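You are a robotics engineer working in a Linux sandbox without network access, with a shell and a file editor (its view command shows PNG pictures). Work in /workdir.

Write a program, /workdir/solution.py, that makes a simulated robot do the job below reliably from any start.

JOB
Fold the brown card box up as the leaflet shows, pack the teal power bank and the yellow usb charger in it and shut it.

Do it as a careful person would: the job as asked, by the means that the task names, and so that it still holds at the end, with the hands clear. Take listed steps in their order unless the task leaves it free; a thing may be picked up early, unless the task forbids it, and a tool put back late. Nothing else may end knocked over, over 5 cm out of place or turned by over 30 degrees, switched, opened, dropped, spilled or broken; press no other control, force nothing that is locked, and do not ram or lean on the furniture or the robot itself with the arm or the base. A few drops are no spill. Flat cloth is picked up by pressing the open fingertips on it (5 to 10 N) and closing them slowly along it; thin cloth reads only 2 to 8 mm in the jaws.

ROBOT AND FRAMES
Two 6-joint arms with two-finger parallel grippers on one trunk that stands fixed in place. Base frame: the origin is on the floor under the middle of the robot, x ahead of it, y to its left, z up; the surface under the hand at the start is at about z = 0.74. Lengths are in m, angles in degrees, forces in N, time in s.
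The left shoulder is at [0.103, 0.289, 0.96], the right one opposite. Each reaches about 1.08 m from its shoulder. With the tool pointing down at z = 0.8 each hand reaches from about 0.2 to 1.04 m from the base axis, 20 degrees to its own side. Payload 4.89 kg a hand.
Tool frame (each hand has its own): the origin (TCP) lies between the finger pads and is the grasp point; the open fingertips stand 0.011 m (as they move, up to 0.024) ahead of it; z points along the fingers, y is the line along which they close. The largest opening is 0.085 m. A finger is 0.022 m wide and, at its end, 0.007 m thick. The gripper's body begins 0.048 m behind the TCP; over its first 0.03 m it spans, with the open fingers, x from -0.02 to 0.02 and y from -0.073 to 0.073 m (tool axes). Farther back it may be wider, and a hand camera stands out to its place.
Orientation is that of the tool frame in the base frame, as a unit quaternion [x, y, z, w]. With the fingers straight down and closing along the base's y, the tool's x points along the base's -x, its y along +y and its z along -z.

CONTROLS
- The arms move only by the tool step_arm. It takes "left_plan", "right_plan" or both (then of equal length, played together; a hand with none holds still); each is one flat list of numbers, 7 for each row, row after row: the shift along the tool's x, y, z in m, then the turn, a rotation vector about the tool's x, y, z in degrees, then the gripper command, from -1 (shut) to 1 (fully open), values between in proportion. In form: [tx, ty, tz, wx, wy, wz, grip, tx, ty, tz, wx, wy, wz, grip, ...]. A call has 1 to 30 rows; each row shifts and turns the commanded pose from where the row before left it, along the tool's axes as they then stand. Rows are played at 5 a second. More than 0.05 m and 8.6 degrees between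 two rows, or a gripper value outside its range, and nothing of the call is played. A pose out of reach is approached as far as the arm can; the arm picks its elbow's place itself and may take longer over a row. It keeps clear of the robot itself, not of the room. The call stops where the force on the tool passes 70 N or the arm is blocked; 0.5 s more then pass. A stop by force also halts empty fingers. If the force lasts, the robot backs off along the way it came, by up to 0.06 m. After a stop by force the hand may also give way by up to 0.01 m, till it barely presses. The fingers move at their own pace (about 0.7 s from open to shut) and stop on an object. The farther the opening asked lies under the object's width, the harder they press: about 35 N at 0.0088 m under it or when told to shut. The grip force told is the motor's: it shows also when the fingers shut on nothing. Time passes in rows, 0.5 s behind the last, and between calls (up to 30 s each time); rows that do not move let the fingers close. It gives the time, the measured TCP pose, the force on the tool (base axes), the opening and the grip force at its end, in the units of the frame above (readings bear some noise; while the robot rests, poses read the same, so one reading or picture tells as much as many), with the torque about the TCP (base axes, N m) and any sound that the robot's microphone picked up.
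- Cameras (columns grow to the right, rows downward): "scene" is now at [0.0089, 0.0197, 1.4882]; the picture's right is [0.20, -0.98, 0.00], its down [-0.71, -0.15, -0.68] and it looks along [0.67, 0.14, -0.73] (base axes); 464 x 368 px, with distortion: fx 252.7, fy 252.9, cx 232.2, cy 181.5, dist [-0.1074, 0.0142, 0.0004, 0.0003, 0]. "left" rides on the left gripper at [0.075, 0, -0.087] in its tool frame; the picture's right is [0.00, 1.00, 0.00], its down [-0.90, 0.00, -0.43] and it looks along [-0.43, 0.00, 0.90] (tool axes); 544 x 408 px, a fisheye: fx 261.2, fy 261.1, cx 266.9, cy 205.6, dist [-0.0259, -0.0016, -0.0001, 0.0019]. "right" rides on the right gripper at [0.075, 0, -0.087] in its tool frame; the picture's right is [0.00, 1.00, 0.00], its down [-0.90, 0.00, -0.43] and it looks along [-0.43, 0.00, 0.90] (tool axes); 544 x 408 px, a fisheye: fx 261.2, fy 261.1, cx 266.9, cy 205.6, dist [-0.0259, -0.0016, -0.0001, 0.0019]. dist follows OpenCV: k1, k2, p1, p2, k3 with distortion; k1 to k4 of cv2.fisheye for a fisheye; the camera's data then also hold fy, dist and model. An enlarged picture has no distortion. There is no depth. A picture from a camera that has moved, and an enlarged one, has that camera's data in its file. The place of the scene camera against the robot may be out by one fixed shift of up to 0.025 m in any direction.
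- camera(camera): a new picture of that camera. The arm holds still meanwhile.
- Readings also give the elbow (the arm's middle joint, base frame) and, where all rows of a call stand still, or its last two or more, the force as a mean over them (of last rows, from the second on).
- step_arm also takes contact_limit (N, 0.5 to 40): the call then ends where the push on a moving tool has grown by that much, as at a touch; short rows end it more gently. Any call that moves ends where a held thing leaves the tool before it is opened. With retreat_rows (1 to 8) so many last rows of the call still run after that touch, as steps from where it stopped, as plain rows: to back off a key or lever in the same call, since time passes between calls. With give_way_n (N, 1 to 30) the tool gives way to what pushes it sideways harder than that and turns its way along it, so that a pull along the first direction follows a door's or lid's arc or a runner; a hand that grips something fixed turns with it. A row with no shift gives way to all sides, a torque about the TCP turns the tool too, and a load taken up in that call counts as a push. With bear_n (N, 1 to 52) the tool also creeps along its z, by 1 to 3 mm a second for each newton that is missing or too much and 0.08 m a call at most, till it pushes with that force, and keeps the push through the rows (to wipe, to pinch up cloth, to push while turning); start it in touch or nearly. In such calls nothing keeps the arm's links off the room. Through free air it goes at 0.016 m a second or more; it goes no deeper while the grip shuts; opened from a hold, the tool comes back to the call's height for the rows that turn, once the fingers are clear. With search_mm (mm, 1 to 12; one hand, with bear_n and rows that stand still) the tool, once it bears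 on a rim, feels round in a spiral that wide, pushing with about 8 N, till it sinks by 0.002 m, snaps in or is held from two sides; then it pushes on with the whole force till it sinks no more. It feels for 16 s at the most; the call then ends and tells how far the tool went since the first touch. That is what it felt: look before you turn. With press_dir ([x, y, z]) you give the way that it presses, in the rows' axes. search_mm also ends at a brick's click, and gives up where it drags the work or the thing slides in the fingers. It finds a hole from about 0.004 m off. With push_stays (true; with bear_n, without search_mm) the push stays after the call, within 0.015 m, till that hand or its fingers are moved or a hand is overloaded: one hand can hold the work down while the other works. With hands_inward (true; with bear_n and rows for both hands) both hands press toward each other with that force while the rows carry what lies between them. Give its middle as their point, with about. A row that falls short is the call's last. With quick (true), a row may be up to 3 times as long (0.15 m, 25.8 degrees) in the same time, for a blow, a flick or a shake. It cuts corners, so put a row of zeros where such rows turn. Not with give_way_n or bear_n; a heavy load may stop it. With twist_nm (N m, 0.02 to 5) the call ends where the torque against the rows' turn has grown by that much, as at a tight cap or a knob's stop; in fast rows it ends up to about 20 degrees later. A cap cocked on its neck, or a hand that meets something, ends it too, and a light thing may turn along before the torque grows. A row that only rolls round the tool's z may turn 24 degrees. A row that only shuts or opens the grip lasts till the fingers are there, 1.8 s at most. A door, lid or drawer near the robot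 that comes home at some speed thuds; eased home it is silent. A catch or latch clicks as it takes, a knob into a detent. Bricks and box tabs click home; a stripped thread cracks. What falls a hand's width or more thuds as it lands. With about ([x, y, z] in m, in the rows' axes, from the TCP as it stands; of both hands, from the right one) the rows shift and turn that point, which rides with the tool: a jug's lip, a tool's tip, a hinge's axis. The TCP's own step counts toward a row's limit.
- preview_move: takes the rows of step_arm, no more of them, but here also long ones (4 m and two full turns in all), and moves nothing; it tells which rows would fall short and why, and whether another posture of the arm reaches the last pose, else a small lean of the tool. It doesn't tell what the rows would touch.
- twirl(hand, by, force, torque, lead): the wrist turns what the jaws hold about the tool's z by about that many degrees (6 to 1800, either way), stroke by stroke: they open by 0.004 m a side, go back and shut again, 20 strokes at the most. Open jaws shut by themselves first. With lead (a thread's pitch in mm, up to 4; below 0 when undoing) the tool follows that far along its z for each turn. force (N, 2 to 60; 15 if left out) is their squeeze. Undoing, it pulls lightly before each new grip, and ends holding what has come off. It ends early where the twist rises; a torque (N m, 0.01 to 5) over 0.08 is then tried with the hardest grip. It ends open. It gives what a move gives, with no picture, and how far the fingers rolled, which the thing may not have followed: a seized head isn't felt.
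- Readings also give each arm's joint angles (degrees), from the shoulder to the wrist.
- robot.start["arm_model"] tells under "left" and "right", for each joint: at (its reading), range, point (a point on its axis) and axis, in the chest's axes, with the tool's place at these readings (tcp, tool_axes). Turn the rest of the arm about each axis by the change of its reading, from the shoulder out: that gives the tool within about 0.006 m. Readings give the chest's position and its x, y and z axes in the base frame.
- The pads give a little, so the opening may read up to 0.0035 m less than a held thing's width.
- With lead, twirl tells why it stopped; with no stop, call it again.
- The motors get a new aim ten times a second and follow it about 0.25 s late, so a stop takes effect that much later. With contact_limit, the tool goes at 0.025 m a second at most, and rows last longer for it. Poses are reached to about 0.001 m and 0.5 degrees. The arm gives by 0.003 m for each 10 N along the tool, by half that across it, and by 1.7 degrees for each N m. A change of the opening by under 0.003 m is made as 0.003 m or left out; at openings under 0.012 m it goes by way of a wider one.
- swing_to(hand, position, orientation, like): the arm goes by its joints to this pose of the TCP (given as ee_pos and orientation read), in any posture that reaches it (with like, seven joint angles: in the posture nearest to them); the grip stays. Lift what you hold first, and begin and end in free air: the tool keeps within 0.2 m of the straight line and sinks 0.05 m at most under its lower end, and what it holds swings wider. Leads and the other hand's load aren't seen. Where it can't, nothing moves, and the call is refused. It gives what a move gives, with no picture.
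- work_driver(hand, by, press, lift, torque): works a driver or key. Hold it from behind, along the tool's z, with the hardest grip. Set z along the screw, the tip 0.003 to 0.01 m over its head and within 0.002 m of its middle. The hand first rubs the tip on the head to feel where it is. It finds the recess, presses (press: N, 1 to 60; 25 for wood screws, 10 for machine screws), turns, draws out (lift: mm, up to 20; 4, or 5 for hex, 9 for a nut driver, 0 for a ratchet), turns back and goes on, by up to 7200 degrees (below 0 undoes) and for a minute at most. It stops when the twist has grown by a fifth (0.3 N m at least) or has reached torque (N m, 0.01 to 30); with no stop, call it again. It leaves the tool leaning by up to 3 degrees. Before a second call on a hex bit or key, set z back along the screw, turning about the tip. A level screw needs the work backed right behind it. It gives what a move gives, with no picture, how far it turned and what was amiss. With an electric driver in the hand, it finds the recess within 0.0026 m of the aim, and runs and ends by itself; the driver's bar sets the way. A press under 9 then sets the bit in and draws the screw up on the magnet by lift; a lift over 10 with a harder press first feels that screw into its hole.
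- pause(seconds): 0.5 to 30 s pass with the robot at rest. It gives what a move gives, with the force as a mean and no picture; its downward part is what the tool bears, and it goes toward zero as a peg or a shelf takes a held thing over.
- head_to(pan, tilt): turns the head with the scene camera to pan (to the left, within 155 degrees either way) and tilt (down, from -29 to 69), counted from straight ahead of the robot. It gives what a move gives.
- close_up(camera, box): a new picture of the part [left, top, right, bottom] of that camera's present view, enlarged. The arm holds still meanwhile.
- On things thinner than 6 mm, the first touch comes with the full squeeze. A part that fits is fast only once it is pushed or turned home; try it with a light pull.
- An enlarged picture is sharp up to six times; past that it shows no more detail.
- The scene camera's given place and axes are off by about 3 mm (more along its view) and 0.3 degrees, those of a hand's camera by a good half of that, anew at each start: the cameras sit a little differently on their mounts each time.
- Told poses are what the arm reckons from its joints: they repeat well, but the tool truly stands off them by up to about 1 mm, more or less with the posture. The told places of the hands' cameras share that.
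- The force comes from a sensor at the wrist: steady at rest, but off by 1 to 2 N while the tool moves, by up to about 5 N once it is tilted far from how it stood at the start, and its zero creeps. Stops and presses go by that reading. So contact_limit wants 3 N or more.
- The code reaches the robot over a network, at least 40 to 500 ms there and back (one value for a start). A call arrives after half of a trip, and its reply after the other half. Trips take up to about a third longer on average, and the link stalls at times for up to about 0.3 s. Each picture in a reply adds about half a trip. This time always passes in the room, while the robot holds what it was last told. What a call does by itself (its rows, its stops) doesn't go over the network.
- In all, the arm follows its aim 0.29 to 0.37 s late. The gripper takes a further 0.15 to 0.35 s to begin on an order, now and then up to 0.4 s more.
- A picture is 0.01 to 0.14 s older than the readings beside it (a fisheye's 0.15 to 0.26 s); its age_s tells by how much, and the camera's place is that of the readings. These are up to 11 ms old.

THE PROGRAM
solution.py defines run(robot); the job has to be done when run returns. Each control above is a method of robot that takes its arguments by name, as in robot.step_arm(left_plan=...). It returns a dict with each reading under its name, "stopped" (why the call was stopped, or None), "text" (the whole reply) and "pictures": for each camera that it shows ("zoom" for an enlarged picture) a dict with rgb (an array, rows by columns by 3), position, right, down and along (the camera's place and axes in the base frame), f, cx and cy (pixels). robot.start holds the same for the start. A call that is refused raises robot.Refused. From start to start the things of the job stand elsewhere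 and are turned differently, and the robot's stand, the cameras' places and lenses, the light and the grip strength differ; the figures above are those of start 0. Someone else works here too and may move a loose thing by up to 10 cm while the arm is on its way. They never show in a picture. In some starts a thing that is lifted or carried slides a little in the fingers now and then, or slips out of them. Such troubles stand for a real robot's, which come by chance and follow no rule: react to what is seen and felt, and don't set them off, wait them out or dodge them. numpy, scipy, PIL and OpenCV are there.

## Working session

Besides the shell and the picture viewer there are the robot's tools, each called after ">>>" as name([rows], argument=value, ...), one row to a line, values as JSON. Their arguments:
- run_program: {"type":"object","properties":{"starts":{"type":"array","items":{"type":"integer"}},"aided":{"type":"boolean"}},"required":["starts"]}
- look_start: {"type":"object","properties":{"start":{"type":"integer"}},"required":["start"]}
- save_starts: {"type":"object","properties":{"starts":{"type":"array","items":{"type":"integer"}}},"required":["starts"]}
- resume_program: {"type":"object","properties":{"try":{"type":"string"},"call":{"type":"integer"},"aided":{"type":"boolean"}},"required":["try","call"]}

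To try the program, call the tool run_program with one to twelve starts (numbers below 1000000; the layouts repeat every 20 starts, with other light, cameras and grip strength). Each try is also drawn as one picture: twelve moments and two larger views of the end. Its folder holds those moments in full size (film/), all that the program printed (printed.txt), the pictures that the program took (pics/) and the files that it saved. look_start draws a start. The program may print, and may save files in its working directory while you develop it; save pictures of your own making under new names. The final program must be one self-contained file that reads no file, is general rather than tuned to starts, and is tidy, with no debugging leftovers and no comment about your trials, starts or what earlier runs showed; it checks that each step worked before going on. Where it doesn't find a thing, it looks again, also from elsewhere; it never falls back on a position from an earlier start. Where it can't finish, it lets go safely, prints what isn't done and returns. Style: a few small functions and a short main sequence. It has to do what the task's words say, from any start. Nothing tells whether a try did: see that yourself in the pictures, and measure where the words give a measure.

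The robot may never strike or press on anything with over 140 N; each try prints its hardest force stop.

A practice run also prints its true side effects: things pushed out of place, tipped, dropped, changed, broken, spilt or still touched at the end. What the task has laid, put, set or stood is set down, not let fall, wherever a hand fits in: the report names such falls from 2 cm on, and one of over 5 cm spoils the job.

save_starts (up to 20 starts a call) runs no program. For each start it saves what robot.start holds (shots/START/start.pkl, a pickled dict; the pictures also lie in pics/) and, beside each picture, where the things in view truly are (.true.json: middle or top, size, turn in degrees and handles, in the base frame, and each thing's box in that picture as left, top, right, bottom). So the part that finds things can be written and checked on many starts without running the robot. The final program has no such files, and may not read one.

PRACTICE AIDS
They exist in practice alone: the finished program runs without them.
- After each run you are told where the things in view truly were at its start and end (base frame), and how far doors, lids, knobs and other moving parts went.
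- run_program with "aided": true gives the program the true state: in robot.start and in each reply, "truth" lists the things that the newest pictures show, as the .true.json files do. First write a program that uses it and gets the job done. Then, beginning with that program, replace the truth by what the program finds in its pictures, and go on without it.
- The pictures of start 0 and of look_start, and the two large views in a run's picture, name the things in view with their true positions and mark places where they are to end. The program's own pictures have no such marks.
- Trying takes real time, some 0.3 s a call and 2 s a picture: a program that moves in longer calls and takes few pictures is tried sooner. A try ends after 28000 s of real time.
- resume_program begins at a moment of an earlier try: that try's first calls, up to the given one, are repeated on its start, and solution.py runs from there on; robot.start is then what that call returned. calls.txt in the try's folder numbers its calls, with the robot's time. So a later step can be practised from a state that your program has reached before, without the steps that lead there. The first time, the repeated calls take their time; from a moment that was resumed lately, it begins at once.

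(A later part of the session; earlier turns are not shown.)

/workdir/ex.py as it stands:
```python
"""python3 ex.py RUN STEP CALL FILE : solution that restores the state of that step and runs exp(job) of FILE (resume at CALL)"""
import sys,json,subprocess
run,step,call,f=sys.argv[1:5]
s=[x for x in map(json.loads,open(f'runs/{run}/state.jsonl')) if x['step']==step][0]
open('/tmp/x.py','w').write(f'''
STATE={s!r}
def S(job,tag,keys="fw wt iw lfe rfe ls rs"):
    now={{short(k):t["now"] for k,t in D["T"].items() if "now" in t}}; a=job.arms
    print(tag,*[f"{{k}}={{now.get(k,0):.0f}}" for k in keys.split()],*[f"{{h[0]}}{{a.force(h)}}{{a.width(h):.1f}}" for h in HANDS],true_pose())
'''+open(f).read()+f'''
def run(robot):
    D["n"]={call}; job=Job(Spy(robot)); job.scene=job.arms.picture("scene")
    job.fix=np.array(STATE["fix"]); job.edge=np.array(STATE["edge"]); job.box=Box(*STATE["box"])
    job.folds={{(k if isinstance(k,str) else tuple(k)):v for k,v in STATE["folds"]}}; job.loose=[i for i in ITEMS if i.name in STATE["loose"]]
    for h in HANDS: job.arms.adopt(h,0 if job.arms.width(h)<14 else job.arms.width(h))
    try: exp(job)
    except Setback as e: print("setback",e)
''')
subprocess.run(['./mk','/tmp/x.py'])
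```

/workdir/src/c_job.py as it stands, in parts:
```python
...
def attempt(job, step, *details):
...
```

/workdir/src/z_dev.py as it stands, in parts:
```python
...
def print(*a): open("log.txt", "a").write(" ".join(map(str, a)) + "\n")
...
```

```bash
cd /workdir; grep -v "^   \[[0-9]*\] [a-z]*=" runs/036_start18/log.txt | sed -n 1,22p | cut -c1-200; for s in 3 6; do n=$(grep -o "^\[[0-9]*\] t=[0-9]* shut" runs/038_start$s/log.txt | grep -o "[0-9]*" | head -1); echo "== $s"; ./fl 038_start$s $((n+7)) $((n+32)) "bw l lf" LR | cut -c1-170; done
```

```text
[1] t=1 survey | [438. -57. -97.] 
   [13] locate err [15.9  9.4  0.9] agree 0.95 moved 4
   [21] locate err [17.  12.7  0.5] agree 0.95 moved 4
survey: the blank moved while I looked
   [36] locate err [16.6 11.6  0.5] agree 0.95 moved 2
   [44] locate err [17.1 10.1  0.5] agree 0.95 moved 2
   edge [325.4   0.4] fix [ -2.2  -9.9 -21.1  -0.3] err [-0.4  0.6  0.3]
   [57] picked power bank 44.0
   [58] in hand [('tpb', array([-1.,  1.,  8.]), 136.0, 0)]
   [62] set True [('tpb', array([ -1.,   0., -64.]), 136.0, 0)]
[64] t=91 fold_side 1 | [438. -57. -97.] 
   [72] dragged [432.  24. 175.] for [442.4  25.  180. ]
   [83] dragged [442.  24. 180.] for [442.4  25.  180. ]
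   [100] measured (('side', 1), 78.0) 
[101] t=178 fold_side -1 | [443.  24. 180.] 
   [129] measured (('side', -1), 78.0) 
[130] t=257 fold_front_ears | [443. -24.   0.] 
   [151] measured (('front ear', -1), 86.0) (('front ear', 1), 86.0) 
[152] t=323 raise_front | [444. -23.   0.] 
   [177] measured ('front', 48.0) fw=46 iw=1 rfe=87 wt=1
[177] t=382 roll_front | [369. 162.   0.] 
   [193] heard: click, click
== 3
357 step [ 438. 51. -180.] bw=45 l=0 lf=71 [439.3 126.9 806.3][-6. -3.9 27.9]0.0 [ 450.7 -407.8 942.7][-0.2 -0.2 0.3]0.0
358 step [ 438. 51. -180.] bw=45 l=0 lf=71 [439.4 127. 806.3][-5.7 -4.1 27.8]0.0 [ 437.1 -215.1 847.5][-0.2 1.7 1.4]0.0
359 step [ 439. 51. -180.] bw=88 l=5 lf=71 [439.5 127.1 806.3][-5. -3.9 27.6]0.0 [436.4 -30.1 881.2][-0.1 -0.4 0.6]0.0
360 step [439. 51. 180.] bw=91 l=57 lf=71 [439.7 127.1 806.3][-4.5 -3.6 27.6]0.0 [435.9 5.7 828. ][1. 0.9 5.6]0.0
361 step [439. 51. 180.] bw=91 l=58 lf=71 [439.4 96.9 848.6][-0.3 -1.3 1.3]74.0 [435.9 6. 827.3][0.1 1. 5. ]0.0
362 step [ 439. 52. -180.] bw=91 l=62 lf=71 [439.4 109.6 830.9][-0.1 -1.9 1.8]74.4 [435.7 6. 826.5][0.1 1.7 1.1]0.0
363 step [ 439. 52. -180.] bw=91 l=62 lf=71 [439.6 110.1 829.6][-0.4 -2.2 1.6]74.4 [436.7 -31.8 795.5][0.3 0.3 1. ]0.0
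364 step [ 439. 55. -180.] bw=91 l=61 lf=71 [439.6 110.2 829.8][-0.6 -1.1 1.7]74.4 [436.5 -25.3 796. ][ 0.7 -1.7 1.9]0.0
365 step [ 439. 57. -180.] bw=91 l=67 lf=71 [439.4 108.7 841.3][ 0.3 -0.6 0.8]74.4 [436.4 -25. 795.6][ 0.5 -0.1 0.5]0.0
366 step [ 439. 63. -180.] bw=90 l=64 lf=71 [439.1 94.1 846. ][0.3 1.4 1.4]43.9 [436.4 -24.9 795.6][0.4 0. 0.6]0.0
367 step [ 439. 59. -180.] bw=85 l=73 lf=88 [439.2 94.1 842.8][0.8 1.4 2.4]34.0 [436.4 -25.3 795.6][ 0.4 -2.2 0.6]0.0
368 step [ 439. 59. -180.] bw=85 l=74 lf=99 [439.1 95.1 841. ][-0.7 2.6 2.4]31.6 [436.4 -25.4 795.6][ 0.6 -2.7 0.5]0.0
369 step [ 439. 59. -180.] bw=85 l=76 lf=107 [439.3 97.3 836.7][-1.5 3.5 2.2]29.5 [436.4 -25.3 795.6][ 0.8 -4.2 0.6]0.0
370 step [ 439. 59. -180.] bw=86 l=80 lf=109 [439.4 100.5 828.7][0. 3.3 2. ]29.5 [436.4 -25.2 795.7][ 0.2 -3.7 0.8]0.0
371 step [ 439. 59. -180.] bw=86 l=83 lf=108 [439.2 103. 821.3][-0.9 2.8 2.1]29.5 [436.4 -25. 795.7][ 0.3 -3.2 0.6]0.0
372 step [ 439. 59. -180.] bw=86 l=85 lf=105 [439.4 104.8 816.2][-1.2 1.1 3.5]29.3 [436.4 -25. 795.7][ 0.6 -3.2 0.6]0.0
373 step [ 439. 59. -180.] bw=87 l=89 lf=90 [439.5 93.8 821.1][0.6 1.1 2.3]35.2 [436.3 -24.5 795.3][0.4 0.3 1. ]0.0
374 step [ 439. 59. -180.] bw=87 l=92 lf=87 [439.8 93.9 815.4][-0.4 4.8 9.4]36.0 [436.1 -25.3 792.7][ 1.4 -2.3 -6.2]0.0
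375 paus [ 439. 59. -180.] bw=87 l=93 lf=87 [439.8 93.9 815.1][-0.3 4.6 9.1]36.0 [436.1 -25.3 792.7][ 1.8 -2.8 -6.3]0.0
376 step [ 439. 59. -180.] bw=87 l=93 lf=87 [439.6 91.7 827.3][1.2 1.8 0.8]35.2 [435.9 -24.4 795.6][0. 1.3 0.6]0.0
377 step [ 439. 59. -180.] bw=87 l=93 lf=87 [439. 92.8 845.4][0.6 1.1 0.4]70.3 [435.8 -24.4 795.6][0.2 1.6 0.6]0.0
378 step [ 439. 59. -180.] bw=87 l=93 lf=87 [449.5 411.7 942.9][ 0.4 -0.3 0.9]0.0 [ 451.2 -407.1 942.6][0.2 0. 0.4]0.0
379 paus [ 439. 59. -180.] bw=87 l=93 lf=87 [449.4 411.8 942.9][ 0.6 -0.1 0.8]0.0 [ 450.9 -407. 942.5][0.7 0.3 0.6]0.0
380 clos [ 439. 59. -180.] bw=87 l=93 lf=87
381 clos [ 439. 59. -180.] bw=87 l=93 lf=87
382 clos [ 439. 59. -180.] bw=87 l=93 lf=87
== 6
361 step [489. -50. 0.] bw=45 l=0 lf=70 [447.7 407.9 943.4][-0.1 -1. -0.5]0.0 [ 489.7 -122.9 806.7][-4.7 2.3 23. ]0.0
362 step [489. -50. 0.] bw=45 l=0 lf=70 [487. 217.4 848. ][-1. 0.4 2.9]0.0 [ 489.8 -122.8 806.6][-4.5 2.1 22.6]0.0
363 step [489. -50. 0.] bw=88 l=5 lf=70 [487.4 32.2 882.6][-0.2 1.4 2.8]0.0 [ 489.9 -122.8 806.6][-4.1 2.5 22.3]0.0
364 step [490. -50. 0.] bw=91 l=54 lf=70 [487.8 -3.6 829.6][-0.8 0.4 7.3]0.0 [ 490. -122.8 806.6][-3.4 2.8 21.9]0.0
365 step [490. -50. 0.] bw=91 l=55 lf=70 [487.7 -3.3 828.7][-1.6 1.1 6.7]0.0 [489.7 -93.4 849. ][0.2 2. 2. ]74.8
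366 step [490. -50. 0.] bw=91 l=61 lf=70 [487.6 -3.4 827.9][-1.2 -0.1 3.7]0.0 [ 489.2 -105.9 831. ][0.1 3.8 1.8]74.8
367 step [490. -51. 0.] bw=91 l=61 lf=70 [488.3 34.5 797.1][-0.5 1. 1.1]0.0 [ 489. -105.9 830.8][0.1 3.6 1.3]74.8
368 step [490. -53. 0.] bw=91 l=60 lf=70 [488. 27.4 797.4][-0.2 2.3 2. ]0.0 [ 489. -106. 831.1][0.1 2.5 1.7]74.8
369 step [489. -54. 0.] bw=91 l=65 lf=70 [488.1 27.2 797.1][-0.2 0.2 0.5]0.0 [ 489.7 -104.2 842.1][-0.4 0.5 0.8]74.8
370 step [490. -62. 0.] bw=89 l=65 lf=74 [488.1 27.1 797.1][-0.3 0.6 1.1]0.0 [489.6 -90.4 847.2][ 0.7 -1. 1.5]44.9
371 step [489. -57. 0.] bw=85 l=72 lf=96 [488. 27.6 797.2][-0.2 2.7 0.8]0.0 [489.4 -90.5 843.7][ 0.1 -2.1 2.9]32.0
372 step [489. -57. 0.] bw=85 l=73 lf=108 [488. 27.6 797.2][-0.6 4.5 1.2]0.0 [489.4 -91.5 841.9][-1.3 -3.2 2.9]29.6
373 step [489. -57. 0.] bw=85 l=75 lf=113 [488. 27.5 797.2][-0.3 4.4 1.1]0.0 [489.5 -93.4 838. ][-0.7 -2.7 3. ]29.6
374 step [490. -57. 0.] bw=86 l=78 lf=114 [488. 27.5 797.3][-0.4 4.3 0.8]0.0 [489.8 -96.4 830.4][-0.4 -2.7 3. ]29.6
375 step [490. -56. 0.] bw=86 l=82 lf=113 [488. 27.4 797.3][0.2 4.1 1.3]0.0 [490. -99.4 822.6][-0.9 -2.1 2.4]29.6
376 step [490. -56. 0.] bw=86 l=85 lf=110 [488. 27.3 797.3][-0.2 3.3 1.2]0.0 [ 489.9 -101.4 816.2][-0.1 -1.7 2.5]29.6
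377 step [490. -57. 0.] bw=87 l=88 lf=91 [488. 26.9 796.9][-0.3 1.9 -0.2]0.0 [489.8 -89.8 822. ][-0.1 -1. 3.3]32.5
378 step [490. -57. 0.] bw=87 l=91 lf=88 [487.8 28.1 793.2][ 0.8 5.2 -8.6]0.0 [490.3 -89.8 818.1][-1.9 -5.3 11.4]32.8
379 paus [490. -57. 0.] bw=87 l=91 lf=88 [487.8 28.1 793.2][ 0.7 5.7 -9.2]0.0 [490.3 -89.8 818. ][-1.7 -5.3 11. ]32.8
380 step [490. -57. 0.] bw=87 l=91 lf=88 [488.4 27.2 797.4][-0.6 4. 1.2]0.0 [489.8 -89.1 827.5][ 0. -4.7 0.3]35.2
381 step [490. -57. 0.] bw=87 l=91 lf=88 [488.3 26.9 797.5][-0.8 3.1 1.6]0.0 [489.4 -89.9 845.7][-0.5 -2.7 -0.6]69.5
382 step [490. -57. 0.] bw=87 l=91 lf=88 [447.7 408.2 943.6][-0.1 -0.4 0.4]0.0 [ 449.4 -409.3 944.2][0. 1.1 0.9]0.0
383 paus [490. -57. 0.] bw=87 l=91 lf=88 [447.6 408. 943.7][-0.4 -0.3 0. ]0.0 [ 449.3 -409.4 944.2][-0.1 1.1 1. ]0.0
384 clos [490. -57. 0.] bw=87 l=91 lf=88
385 clos [490. -57. 0.] bw=87 l=91 lf=88
386 clos [490. -57. 0.] bw=87 l=91 lf=88
```

```bash
cd /workdir; tail -22 runs/036_start17/log.txt | cut -c1-160; ./fl 036_start17 380 397 "bw l lf" LR | cut -c1-150
```

```text
   [359] set True [('tpb', array([ -2.,  -4., -61.]), 0.0, 0), ('yuc', array([-79.,  -9., -61.]), 90.0, 0)]
[362] t=946 shut | [439. -52.   0.] 
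   [381] stopped in row 10 (right hand): the held thing left the tool; the commanded pose is now the measured one
   [383] force 4 42
   [384] bw=86 iw=96 l=86 lbe=89 lf=50 rbe=89
   [385] stopped in row 5 (right hand): the held thing left the tool; the commanded pose is now the measured one
   [388] bw=51 l=50 lf=56
   [389] measured ('lid', -6.0) 
shut: the lid stands at -6 degrees
   [394] locate err [ 0.2  2.6 -2.3] agree 0.89 moved 10
   [396] locate err [ 0.1  3.2 -2.6] agree 0.89 moved 1
   [400] force 64 23
   [410] force 2 33
   [411] force 2 33
   [412] force 12 43
   [413] force 15 60
   [414] stopped (right hand): the force on the tool passed its limit at 91 N (the readings are from after the stop) (hand on the other arm); the commanded pos
   [414] bw=84 l=72 lf=38 rlw=89 rs=91 wt=84
   [417] bw=31 l=15 lf=102
   [418] measured ('lid', 90.0) 
The box is folded, packed and shut.
[418] t=1091 end [ 460. -486.    1.]  | locate err mean [ 0.8  1.8 -0.1] sd [1.7 0.8 0.6]
380 step [440. -56. 0.] bw=87 l=72 lf=88 [438.6 27.5 797.3][0.4 7.3 1.4]0.0 [ 440.6 -101.1 821.9][-1.5 -9.4 14. ]51.4
381 step [440. -59. 1.] bw=86 l=79 lf=72 [438.2 25.8 797.1][ 0.3 -0.1 0.7]0.0 [440.8 -90.4 828.6][-0.6 -6.4 6.1]41.4
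382 step [440. -59. 1.] bw=85 l=79 lf=72 [438.2 25.9 797.1][0.6 0.4 0.9]0.0 [440.8 -90.5 828.4][-1.4 -6.3 22.9]40.3
383 step [440. -59. 1.] bw=85 l=79 lf=71 [437.3 26.4 795.5][ 0.4 2.6 -3.5]0.0 [440.7 -89.9 827.1][ -3.3 -12.7 39.5]41.1
384 paus [439. -55. 1.] bw=86 l=86 lf=50 [437.4 28.7 794.3][-0.2 9.5 -5.8]0.0 [440.1 -92. 816.4][ -0.8 -14.8 14. ]38.9
385 step [439. -55. 0.] bw=89 l=83 lf=54 [437.7 26.6 796.9][-0.4 -1.2 1. ]0.0 [439.5 -88.8 826.5][-0.3 -1.7 0.3]33.3
386 step [439. -55. 0.] bw=89 l=82 lf=54 [437.8 26.7 796.9][-0.5 -1.6 0.5]0.0 [439.3 -89.1 828.6][ 0. -0.5 -0.1]33.3
387 step [439. -55. 0.] bw=51 l=50 lf=56 [451.3 410.9 936.7][-0.3 -0.5 0.8]0.0 [ 449.9 -409.8 943.5][-0.5 -0.6 -0.5]0.0
388 paus [439. -55. 0.] bw=51 l=50 lf=56 [451.3 410.7 936.6][-0.2 -0.4 0.7]0.0 [ 449.9 -409.7 943.5][-0.5 -0.2 0. ]0.0
389 clos [439. -55. 0.] bw=51 l=50 lf=56
390 step [439. -55. 0.] bw=51 l=50 lf=56 [451.2 411.6 961.1][-0.6 -0.8 0.3]0.0 [ 449.8 -409.8 943.5][-0.6 -0.5 -0.4]0.0
391 step [439. -55. 0.] bw=51 l=50 lf=56 [451.3 411.6 961. ][-0.1 -0.5 0. ]0.0 [ 449.7 -409.9 968.5][-0.3 -0.9 -0.8]0.0
392 step [439. -55. 0.] bw=51 l=50 lf=56 [449.8 410.4 943.3][ 0. -0.4 0.7]0.0 [ 449.8 -409.8 968.5][-0.3 -1. -1. ]0.0
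393 step [439. -55. 0.] bw=51 l=50 lf=56 [449.6 410.2 943.3][ 0.2 -0.3 0.5]0.0 [ 450.5 -410.1 943.7][-0.2 -0.9 -0.8]0.0
394 clos [439. -55. 0.] bw=51 l=50 lf=56
395 step [439. -55. 0.] bw=51 l=50 lf=56 [449.6 410.3 943.3][ 0.3 -0.4 0.8]0.0 [ 436.2 -126.2 817.9][-2.1 0.3 -0.4]0.0
396 clos [439. -55. 0.] bw=51 l=50 lf=56
397 step [439. -55. 0.] bw=51 l=50 lf=56 [449.1 410.6 943.4][ 0. -0.3 0.4]0.0 [ 436.2 -125.3 807.3][-7. -0.3 25.5]0.0
```

```bash
cd /workdir; cat > /tmp/e1.py <<'E'
def exp(job):
    attempt(job, shut)
    S(job, "end", "bw l lf llw rlw")
E
python3 ex.py 036_start17 shut 393 /tmp/e1.py
```

```text
(no output)
```

>>> resume_program(try="036_start17", call=393, aided=true)

```text
start 17: the program ran to its end; ended at 1101 s after 34 calls; force stops 0; side effects: none; picture: runs/040_start17/film.png
truly, at the start (base frame, m): brown card box middle [0.48, 0.123, 0.741], turned -5.0 degrees; teal power bank middle [0.411, 0.444, 0.751], turned -37.0 degrees; brown card box inside top [0.48, 0.125, 0.743], turned -5.0 degrees; yellow usb charger middle [0.556, -0.165, 0.751], turned 50.0 degrees; brown card box right front ear middle [0.59, 0.024, 0.741], turned to -0.0 degrees (shut 90.0, open 0.0); brown card box inner wall middle [0.467, -0.014, 0.741], turned to 0.0 degrees (shut 90.0, open 0.0); brown card box wall top middle [0.469, 0.011, 0.741], turned to -0.0 degrees (shut 90.0, open 0.0); brown card box front wall middle [0.472, 0.037, 0.741], turned to -0.0 degrees (shut 90.0, open 0.0); brown card box lid flap middle [0.502, 0.368, 0.741], turned to 0.0 degrees (shut 90.0, open 0.0); brown card box right side middle [0.598, 0.113, 0.741], turned to 0.0 degrees (shut 90.0, open 0.0); brown card box lid middle [0.495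, 0.291, 0.741], turned to -0.0 degrees (shut 90.0, open 0.0); brown card box right lid wing middle [0.603, 0.284, 0.741], turned to 0.0 degrees (shut 90.0, open 0.0); brown card box left front ear middle [0.353, 0.045, 0.741], turned to -0.0 degrees (shut 90.0, open 0.0); brown card box left lid wing middle [0.387, 0.304, 0.741], turned to 0.0 degrees (shut 90.0, open 0.0); brown card box back wall middle [0.487, 0.21, 0.741], turned to -0.0 degrees (shut 90.0, open 0.0); brown card box right back ear middle [0.606, 0.198, 0.741], turned to 0.0 degrees (shut 90.0, open 0.0)
truly, at the end (base frame, m): brown card box middle [0.439, -0.06, 0.741], turned 0.0 degrees; teal power bank middle [0.463, -0.062, 0.754], turned 0.0 degrees; brown card box inside top [0.439, -0.058, 0.743], turned 0.0 degrees; yellow usb charger middle [0.386, -0.067, 0.754], turned 91.0 degrees; brown card box wall top middle [0.44, -0.121, 0.786], turned to 90.8 degrees (shut 90.0, open 0.0); brown card box front wall middle [0.44, -0.124, 0.764], turned to 89.3 degrees (shut 90.0, open 0.0); brown card box inner wall middle [0.44, -0.117, 0.764], turned to 88.3 degrees (shut 90.0, open 0.0); brown card box lid flap middle [0.44, -0.113, 0.77], turned to 87.5 degrees (shut 90.0, open 0.0); brown card box lid middle [0.439, -0.053, 0.788], turned to 91.8 degrees (shut 90.0, open 0.0); brown card box right lid wing middle [0.531, -0.056, 0.771], turned to 90.0 degrees (shut 90.0, open 0.0); brown card box right side middle [0.536, -0.06, 0.764], turned to 89.2 degrees (shut 90.0, open 0.0); brown card box left lid wing middle [0.347, -0.056, 0.771], turned to 87.7 degrees (shut 90.0, open 0.0); brown card box left side middle [0.343, -0.06, 0.764], turned to 90.0 degrees (shut 90.0, open 0.0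); brown card box back wall middle [0.439, 0.005, 0.764], turned to 87.1 degrees (shut 90.0, open 0.0)
truly, parts that move: brown card box right front ear turns from 90 (shut) to 0 (open) degrees: -0 at the start, -0 to -0 on the way, -0 at the end; brown card box inner wall turns from 90 (shut) to 0 (open) degrees: 0 at the start, 0 to 97 on the way, 88.3 at the end; brown card box wall top turns from 90 (shut) to 0 (open) degrees: -0 at the start, -0 to 90.8 on the way, 90.8 at the end; brown card box front wall turns from 90 (shut) to 0 (open) degrees: -0 at the start, -0 to 89.5 on the way, 89.3 at the end; brown card box lid flap turns from 90 (shut) to 0 (open) degrees: 0 at the start, 0 to 106.9 on the way, 87.5 at the end; brown card box right side turns from 90 (shut) to 0 (open) degrees: 0 at the start, 0 to 89.2 on the way, 89.2 at the end; brown card box lid turns from 90 (shut) to 0 (open) degrees: -0 at the start, -0 to 91.8 on the way, 91.8 at the end; brown card box right lid wing turns from 90 (shut) to 0 (open) degrees: 0 at the start, 0 to 91.6 on the way, 90 at the end
```

```bash
cd /workdir; cut -c1-170 runs/040_start17/log.txt; ./fl 040_start17 400 424 "bw l lf" LR | cut -c1-150
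```

```text
   [394] bw=51 fw=89 iw=96 l=50 lf=56 llw=88 ls=90 rbe=88 rlw=90 rs=89 wt=83
[395] t=1024 shut | [439. -55.   0.] 
   [420] bw=87 iw=88 l=92 lbe=89 lf=88 wt=91
   [427] measured ('lid', 90.0) 
end bw=87 l=92 lf=88 llw=88 rlw=90 l[-0.3 -0.7  0.7]0.0 r[-0.5 -0.4  0.2]0.0 [439. -60.   0.]
400 step [439. -55. 0.] bw=51 l=50 lf=56 [449.5 410.4 943.3][ 0.1 -0.7 0.5]0.0 [ 440.5 -127.5 817.8][-2.1 0.4 -0.7]0.0
401 clos [439. -55. 0.] bw=51 l=50 lf=56
402 step [439. -55. 0.] bw=51 l=50 lf=56 [449.1 410.5 943.6][-0.5 -0.5 0.5]0.0 [ 440.5 -127.4 806.1][-6.7 0.8 22.1]0.0
403 step [439. -56. 0.] bw=51 l=50 lf=56 [438. 214.9 848.5][-0.7 -4. 2. ]0.0 [ 440.6 -127.5 806. ][-6.9 0.9 22. ]0.0
404 step [439. -56. 0.] bw=82 l=57 lf=56 [439.3 11.2 822.5][-0.2 -2.3 1.5]0.0 [ 440.7 -127.5 806. ][-6.7 0.8 22.2]0.0
405 step [439. -56. 0.] bw=86 l=61 lf=56 [439.1 -5.5 828.2][-0.8 -3.4 1.5]0.0 [ 440.8 -127.6 806. ][-6.1 0.4 22. ]0.0
406 step [439. -56. 0.] bw=83 l=65 lf=62 [439.4 -5.5 828.1][-0.9 -3. 1.7]0.0 [440.2 -97.7 848.4][-1. 0.3 -0.4]74.4
407 step [439. -56. 0.] bw=84 l=70 lf=62 [439.5 -5.8 827.9][-0.8 -3.9 1. ]0.0 [ 440.5 -110.9 830.3][-1.3 0.2 0.2]74.7
408 step [439. -56. 0.] bw=84 l=70 lf=62 [439.3 32.1 797.4][-0.8 -2.3 0.8]0.0 [ 440.3 -111. 830.2][-1.4 0.1 0.3]74.7
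409 step [440. -61. 0.] bw=84 l=68 lf=62 [439.4 24.5 798.3][ 0. -0.5 1.9]0.0 [ 440.3 -111. 830.2][-1.2 -0.5 0.4]74.4
410 step [440. -61. 0.] bw=85 l=72 lf=62 [439.4 24.4 797.9][-0.4 -2.1 1.3]0.0 [ 440.5 -108.4 842.1][-0.9 -0.1 0.2]74.7
411 step [440. -61. 0.] bw=84 l=72 lf=62 [439.4 24.4 798. ][-0.3 -1.5 0.8]0.0 [440.7 -94.2 846.5][-0.2 -1.1 0.2]43.7
412 step [439. -60. 0.] bw=84 l=73 lf=86 [439.2 24.8 798. ][-0.9 0.8 0.9]0.0 [440. -95.3 843.4][-0.5 -3.9 1.3]34.0
413 step [439. -60. 0.] bw=85 l=74 lf=100 [439.3 24.9 798. ][-0.6 1.5 1. ]0.0 [440.5 -95.8 841.1][-0.7 -4.7 1.8]31.1
414 step [440. -60. 0.] bw=85 l=76 lf=105 [439.3 25.1 797.9][-0.3 2.4 1.2]0.0 [440.8 -97.9 837.4][-1.6 -5.5 1.8]29.2
415 step [439. -59. 0.] bw=86 l=79 lf=107 [439.3 25.2 798. ][-0.6 2.7 1.6]0.0 [ 440.4 -100.8 829.5][-1.5 -5. 1.6]29.2
416 step [439. -59. 0.] bw=86 l=83 lf=106 [439.3 25. 798. ][-0.5 2.2 1.1]0.0 [ 440.4 -103.6 821.5][-1.3 -5.2 1.1]29.2
417 step [439. -59. 0.] bw=86 l=85 lf=104 [439.3 24.9 798. ][-0.5 1.7 1.3]0.0 [ 440.5 -105.4 815.9][-1.3 -3.7 0.7]29.2
418 step [439. -60. 0.] bw=87 l=88 lf=90 [439.3 24.4 798. ][-0.3 -1.4 1.1]0.0 [440.5 -94.3 821.2][-0.1 -0.4 1.7]35.5
419 step [439. -60. 0.] bw=87 l=92 lf=88 [439.1 25.6 794.9][ 0.1 1.7 -6.5]0.0 [441.1 -94.5 816.5][ 0.1 -5. 9. ]35.9
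420 paus [439. -60. 0.] bw=87 l=92 lf=88 [439. 25.6 794.9][-0.1 2. -6.7]0.0 [441. -94.6 816.3][ 0.3 -4.9 8.5]35.9
421 step [439. -60. 0.] bw=87 l=92 lf=88 [439.3 24.4 797.9][-0.5 0. 0.8]0.0 [440.1 -92.7 827.1][ 0.4 -3.7 -0.6]35.2
422 step [439. -60. 0.] bw=87 l=92 lf=88 [439.3 24.1 797.9][-0.6 -2. 0.7]0.0 [440.1 -93.1 845.2][-0.5 -0.7 -0.4]69.9
423 step [439. -60. 0.] bw=87 l=92 lf=88 [450.6 410.1 943.4][ 0.2 -0.8 0.5]0.0 [ 449.3 -409.7 944. ][-0.3 -0.7 0.1]0.0
424 paus [439. -60. 0.] bw=87 l=92 lf=88 [450.5 410. 943.3][-0.3 -0.7 0.7]0.0 [ 449.2 -409.8 944. ][-0.5 -0.4 0.2]0.0
```

```bash
cd /workdir; cat > scan.py <<'P'
"""python3 scan.py GLOB -> per step, the largest change of force / place on a hand that stood still while the other moved"""
import sys,glob,re,json,numpy as np,collections
res=collections.defaultdict(list)
for r in sorted(glob.glob('runs/'+sys.argv[1])):
    steps=[json.loads(l) for l in open(r+'/state.jsonl')]
    prev=None
    for l in open(r+'/full.txt'):
        n=int(l[1:l.index(']')]); H=re.findall(r'\[([^\[\]]*)\]\[([^\[\]]*)\][\d.]+',l)
        if len(H)<2: continue
        cur=[(np.array(p.split(),float),np.array(f.split(),float)) for p,f in H]
        if prev:
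            d=[np.linalg.norm(c[0]-p[0]) for c,p in zip(cur,prev)]
            i=int(np.argmin(d))
            if d[i]<4.5 and d[1-i]>4.5:
                st=[s for s in steps if s['n']<n]
                if st:
                    df=cur[i][1]-prev[i][1]
                    if np.linalg.norm(df)>float(sys.argv[2]): res[st[-1]['step']].append(f"{r[9:].replace('start','')}:+{n-st[-1]['n']}:{d[i]:.1f}mm{df.round().astype(int).tolist()}".replace(' ',''))
        prev=cur
for k,v in res.items(): print(k,len(v),*v[:14])
P
python3 scan.py '038_*' 5.5
```

```text
raise_back 17 1:+15:0.1mm[4,0,-6] 11:+9:0.3mm[3,0,-8] 13:+11:0.0mm[0,-1,7] 13:+12:0.5mm[3,1,-8] 16:+10:0.3mm[2,0,-7] 16:+11:0.1mm[-1,0,6] 16:+12:0.5mm[1,0,-8] 19:+10:0.1mm[3,0,-8] 19:+12:0.4mm[-2,1,6] 19:+14:0.2mm[4,-1,-10] 2:+12:0.2mm[3,1,-7] 2:+16:0.2mm[-3,-1,6] 4:+10:0.1mm[4,1,-4] 4:+11:0.1mm[0,0,-6]
shut 18 1:+24:2.5mm[0,3,-6] 1:+26:2.6mm[-1,-4,6] 11:+24:2.5mm[1,3,-6] 11:+26:2.0mm[-1,-3,6] 13:+24:2.8mm[0,-2,-6] 13:+26:3.0mm[0,3,6] 15:+24:3.3mm[1,-3,-8] 15:+26:3.2mm[-1,4,9] 16:+24:3.0mm[1,-3,-7] 16:+26:2.6mm[-1,3,7] 2:+24:2.8mm[0,-3,-6] 2:+26:3.0mm[-1,2,7] 3:+24:2.7mm[1,-3,-7] 3:+26:3.0mm[-2,4,7]
fold_side 1 11:+22:4.3mm[6,-2,-2]
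raise_front 2 11:+11:0.1mm[3,0,-6] 11:+12:0.1mm[-2,-1,6]
roll_front 5 13:+2:0.9mm[0,6,-1] 13:+20:0.1mm[-3,0,6] 3:+11:0.2mm[0,-2,-9] 3:+16:2.8mm[-4,-9,1] 9:+20:0.0mm[3,-4,-5]
fold_back_ears 7 16:+9:0.3mm[-2,0,6] 19:+14:0.2mm[-3,-1,7] 2:+10:0.8mm[-3,-1,5] 2:+11:0.2mm[3,0,-5] 4:+9:0.2mm[10,3,-23] 4:+10:0.1mm[-3,-1,9] 4:+11:0.5mm[3,0,-13]
```

```bash
cd /workdir; grep "t=.* fold_side" runs/038_start11/log.txt; python3 - <<'P'
import json
for s in map(json.loads,open('/workdir/runs/038_start11/state.jsonl')):
    if s['step']=='fold_side': print(s['n'])
P
./fl 038_start11 78 84 "ls rs" LR | cut -c1-150;  ./fl 038_start11 112 119 "ls rs" LR | cut -c1-150
```

```text
[59] t=86 fold_side -1 | [ 542. -112.    2.] 
[100] t=170 fold_side 1 | [443. -25.   0.] 
59
100
78 clos [446. -28. 0.] ls=0 rs=0
79 step [446. -28. 0.] ls=0 rs=0 [445.6 175.8 773. ][-0.3 -0.1 0.2]0.0 [ 446.6 -133.2 773.7][0.2 0.2 0.3]0.0
80 step [446. -28. 0.] ls=0 rs=0 [445.5 175.9 766.3][-2.8 1. 14.6]0.0 [ 446.6 -133.2 767.1][-3.1 -1.4 16.1]0.0
81 step [443. -26. 0.] ls=0 rs=0 [442. 178.3 766.7][ 3.3 -1.4 12.2]0.0 [ 442.9 -130.4 766.9][ 5.9 -4.9 15.2]0.0
82 step [442. -25. 0.] ls=0 rs=0 [439.5 179.9 793. ][ 0.2 0.3 -0.7]0.0 [ 440.2 -129.5 793.3][0.3 0.4 0. ]0.0
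83 clos [442. -25. 0.] ls=0 rs=0
84 step [442. -25. 0.] ls=0 rs=0 [441.1 2.9 825.4][ 1.1 -0.2 -0.4]0.0 [ 440.3 -129.5 793.2][ 0.2 0.2 -0.4]0.0
112 clos [442. 24. 180.] ls=78 rs=0
113 step [442. 24. 180.] ls=78 rs=0 [449. 408.6 943.6][-0.1 -0.3 -0.4]0.0 [442.6 -4.5 825.5][ 1.1 0.1 -0.4]0.0
114 clos [442. 24. 180.] ls=78 rs=0
115 step [442. 24. 180.] ls=78 rs=0 [449.1 408.6 943.6][-0.1 -0.2 -0.3]0.0 [442.6 -4.4 779. ][ 0.6 -0.2 -0.5]0.0
116 step [442. 24. 180.] ls=78 rs=0 [448.7 408.6 943.8][-0.1 -0.3 -0.3]0.0 [442.9 -4.6 768.6][-3.5 -0.8 20.4]0.0
117 step [442. 24. 180.] ls=78 rs=0 [267.4 39.3 804.6][ 0.2 -0.8 -0.5]0.0 [443.1 -4.5 768.6][-2.8 -0.3 20.3]0.0
118 step [442. 24. 180.] ls=78 rs=0 [267.5 39.5 769.5][-0.2 -0.9 -0.2]0.0 [443.1 -4.5 768.6][-2.7 -0.3 20.1]0.0
119 step [442. 24. 180.] ls=78 rs=0 [281.9 39.7 736.6][-0.4 -0.8 -0.7]0.0 [443.1 -4.5 768.6][-2.5 -0.5 20.1]0.0
```

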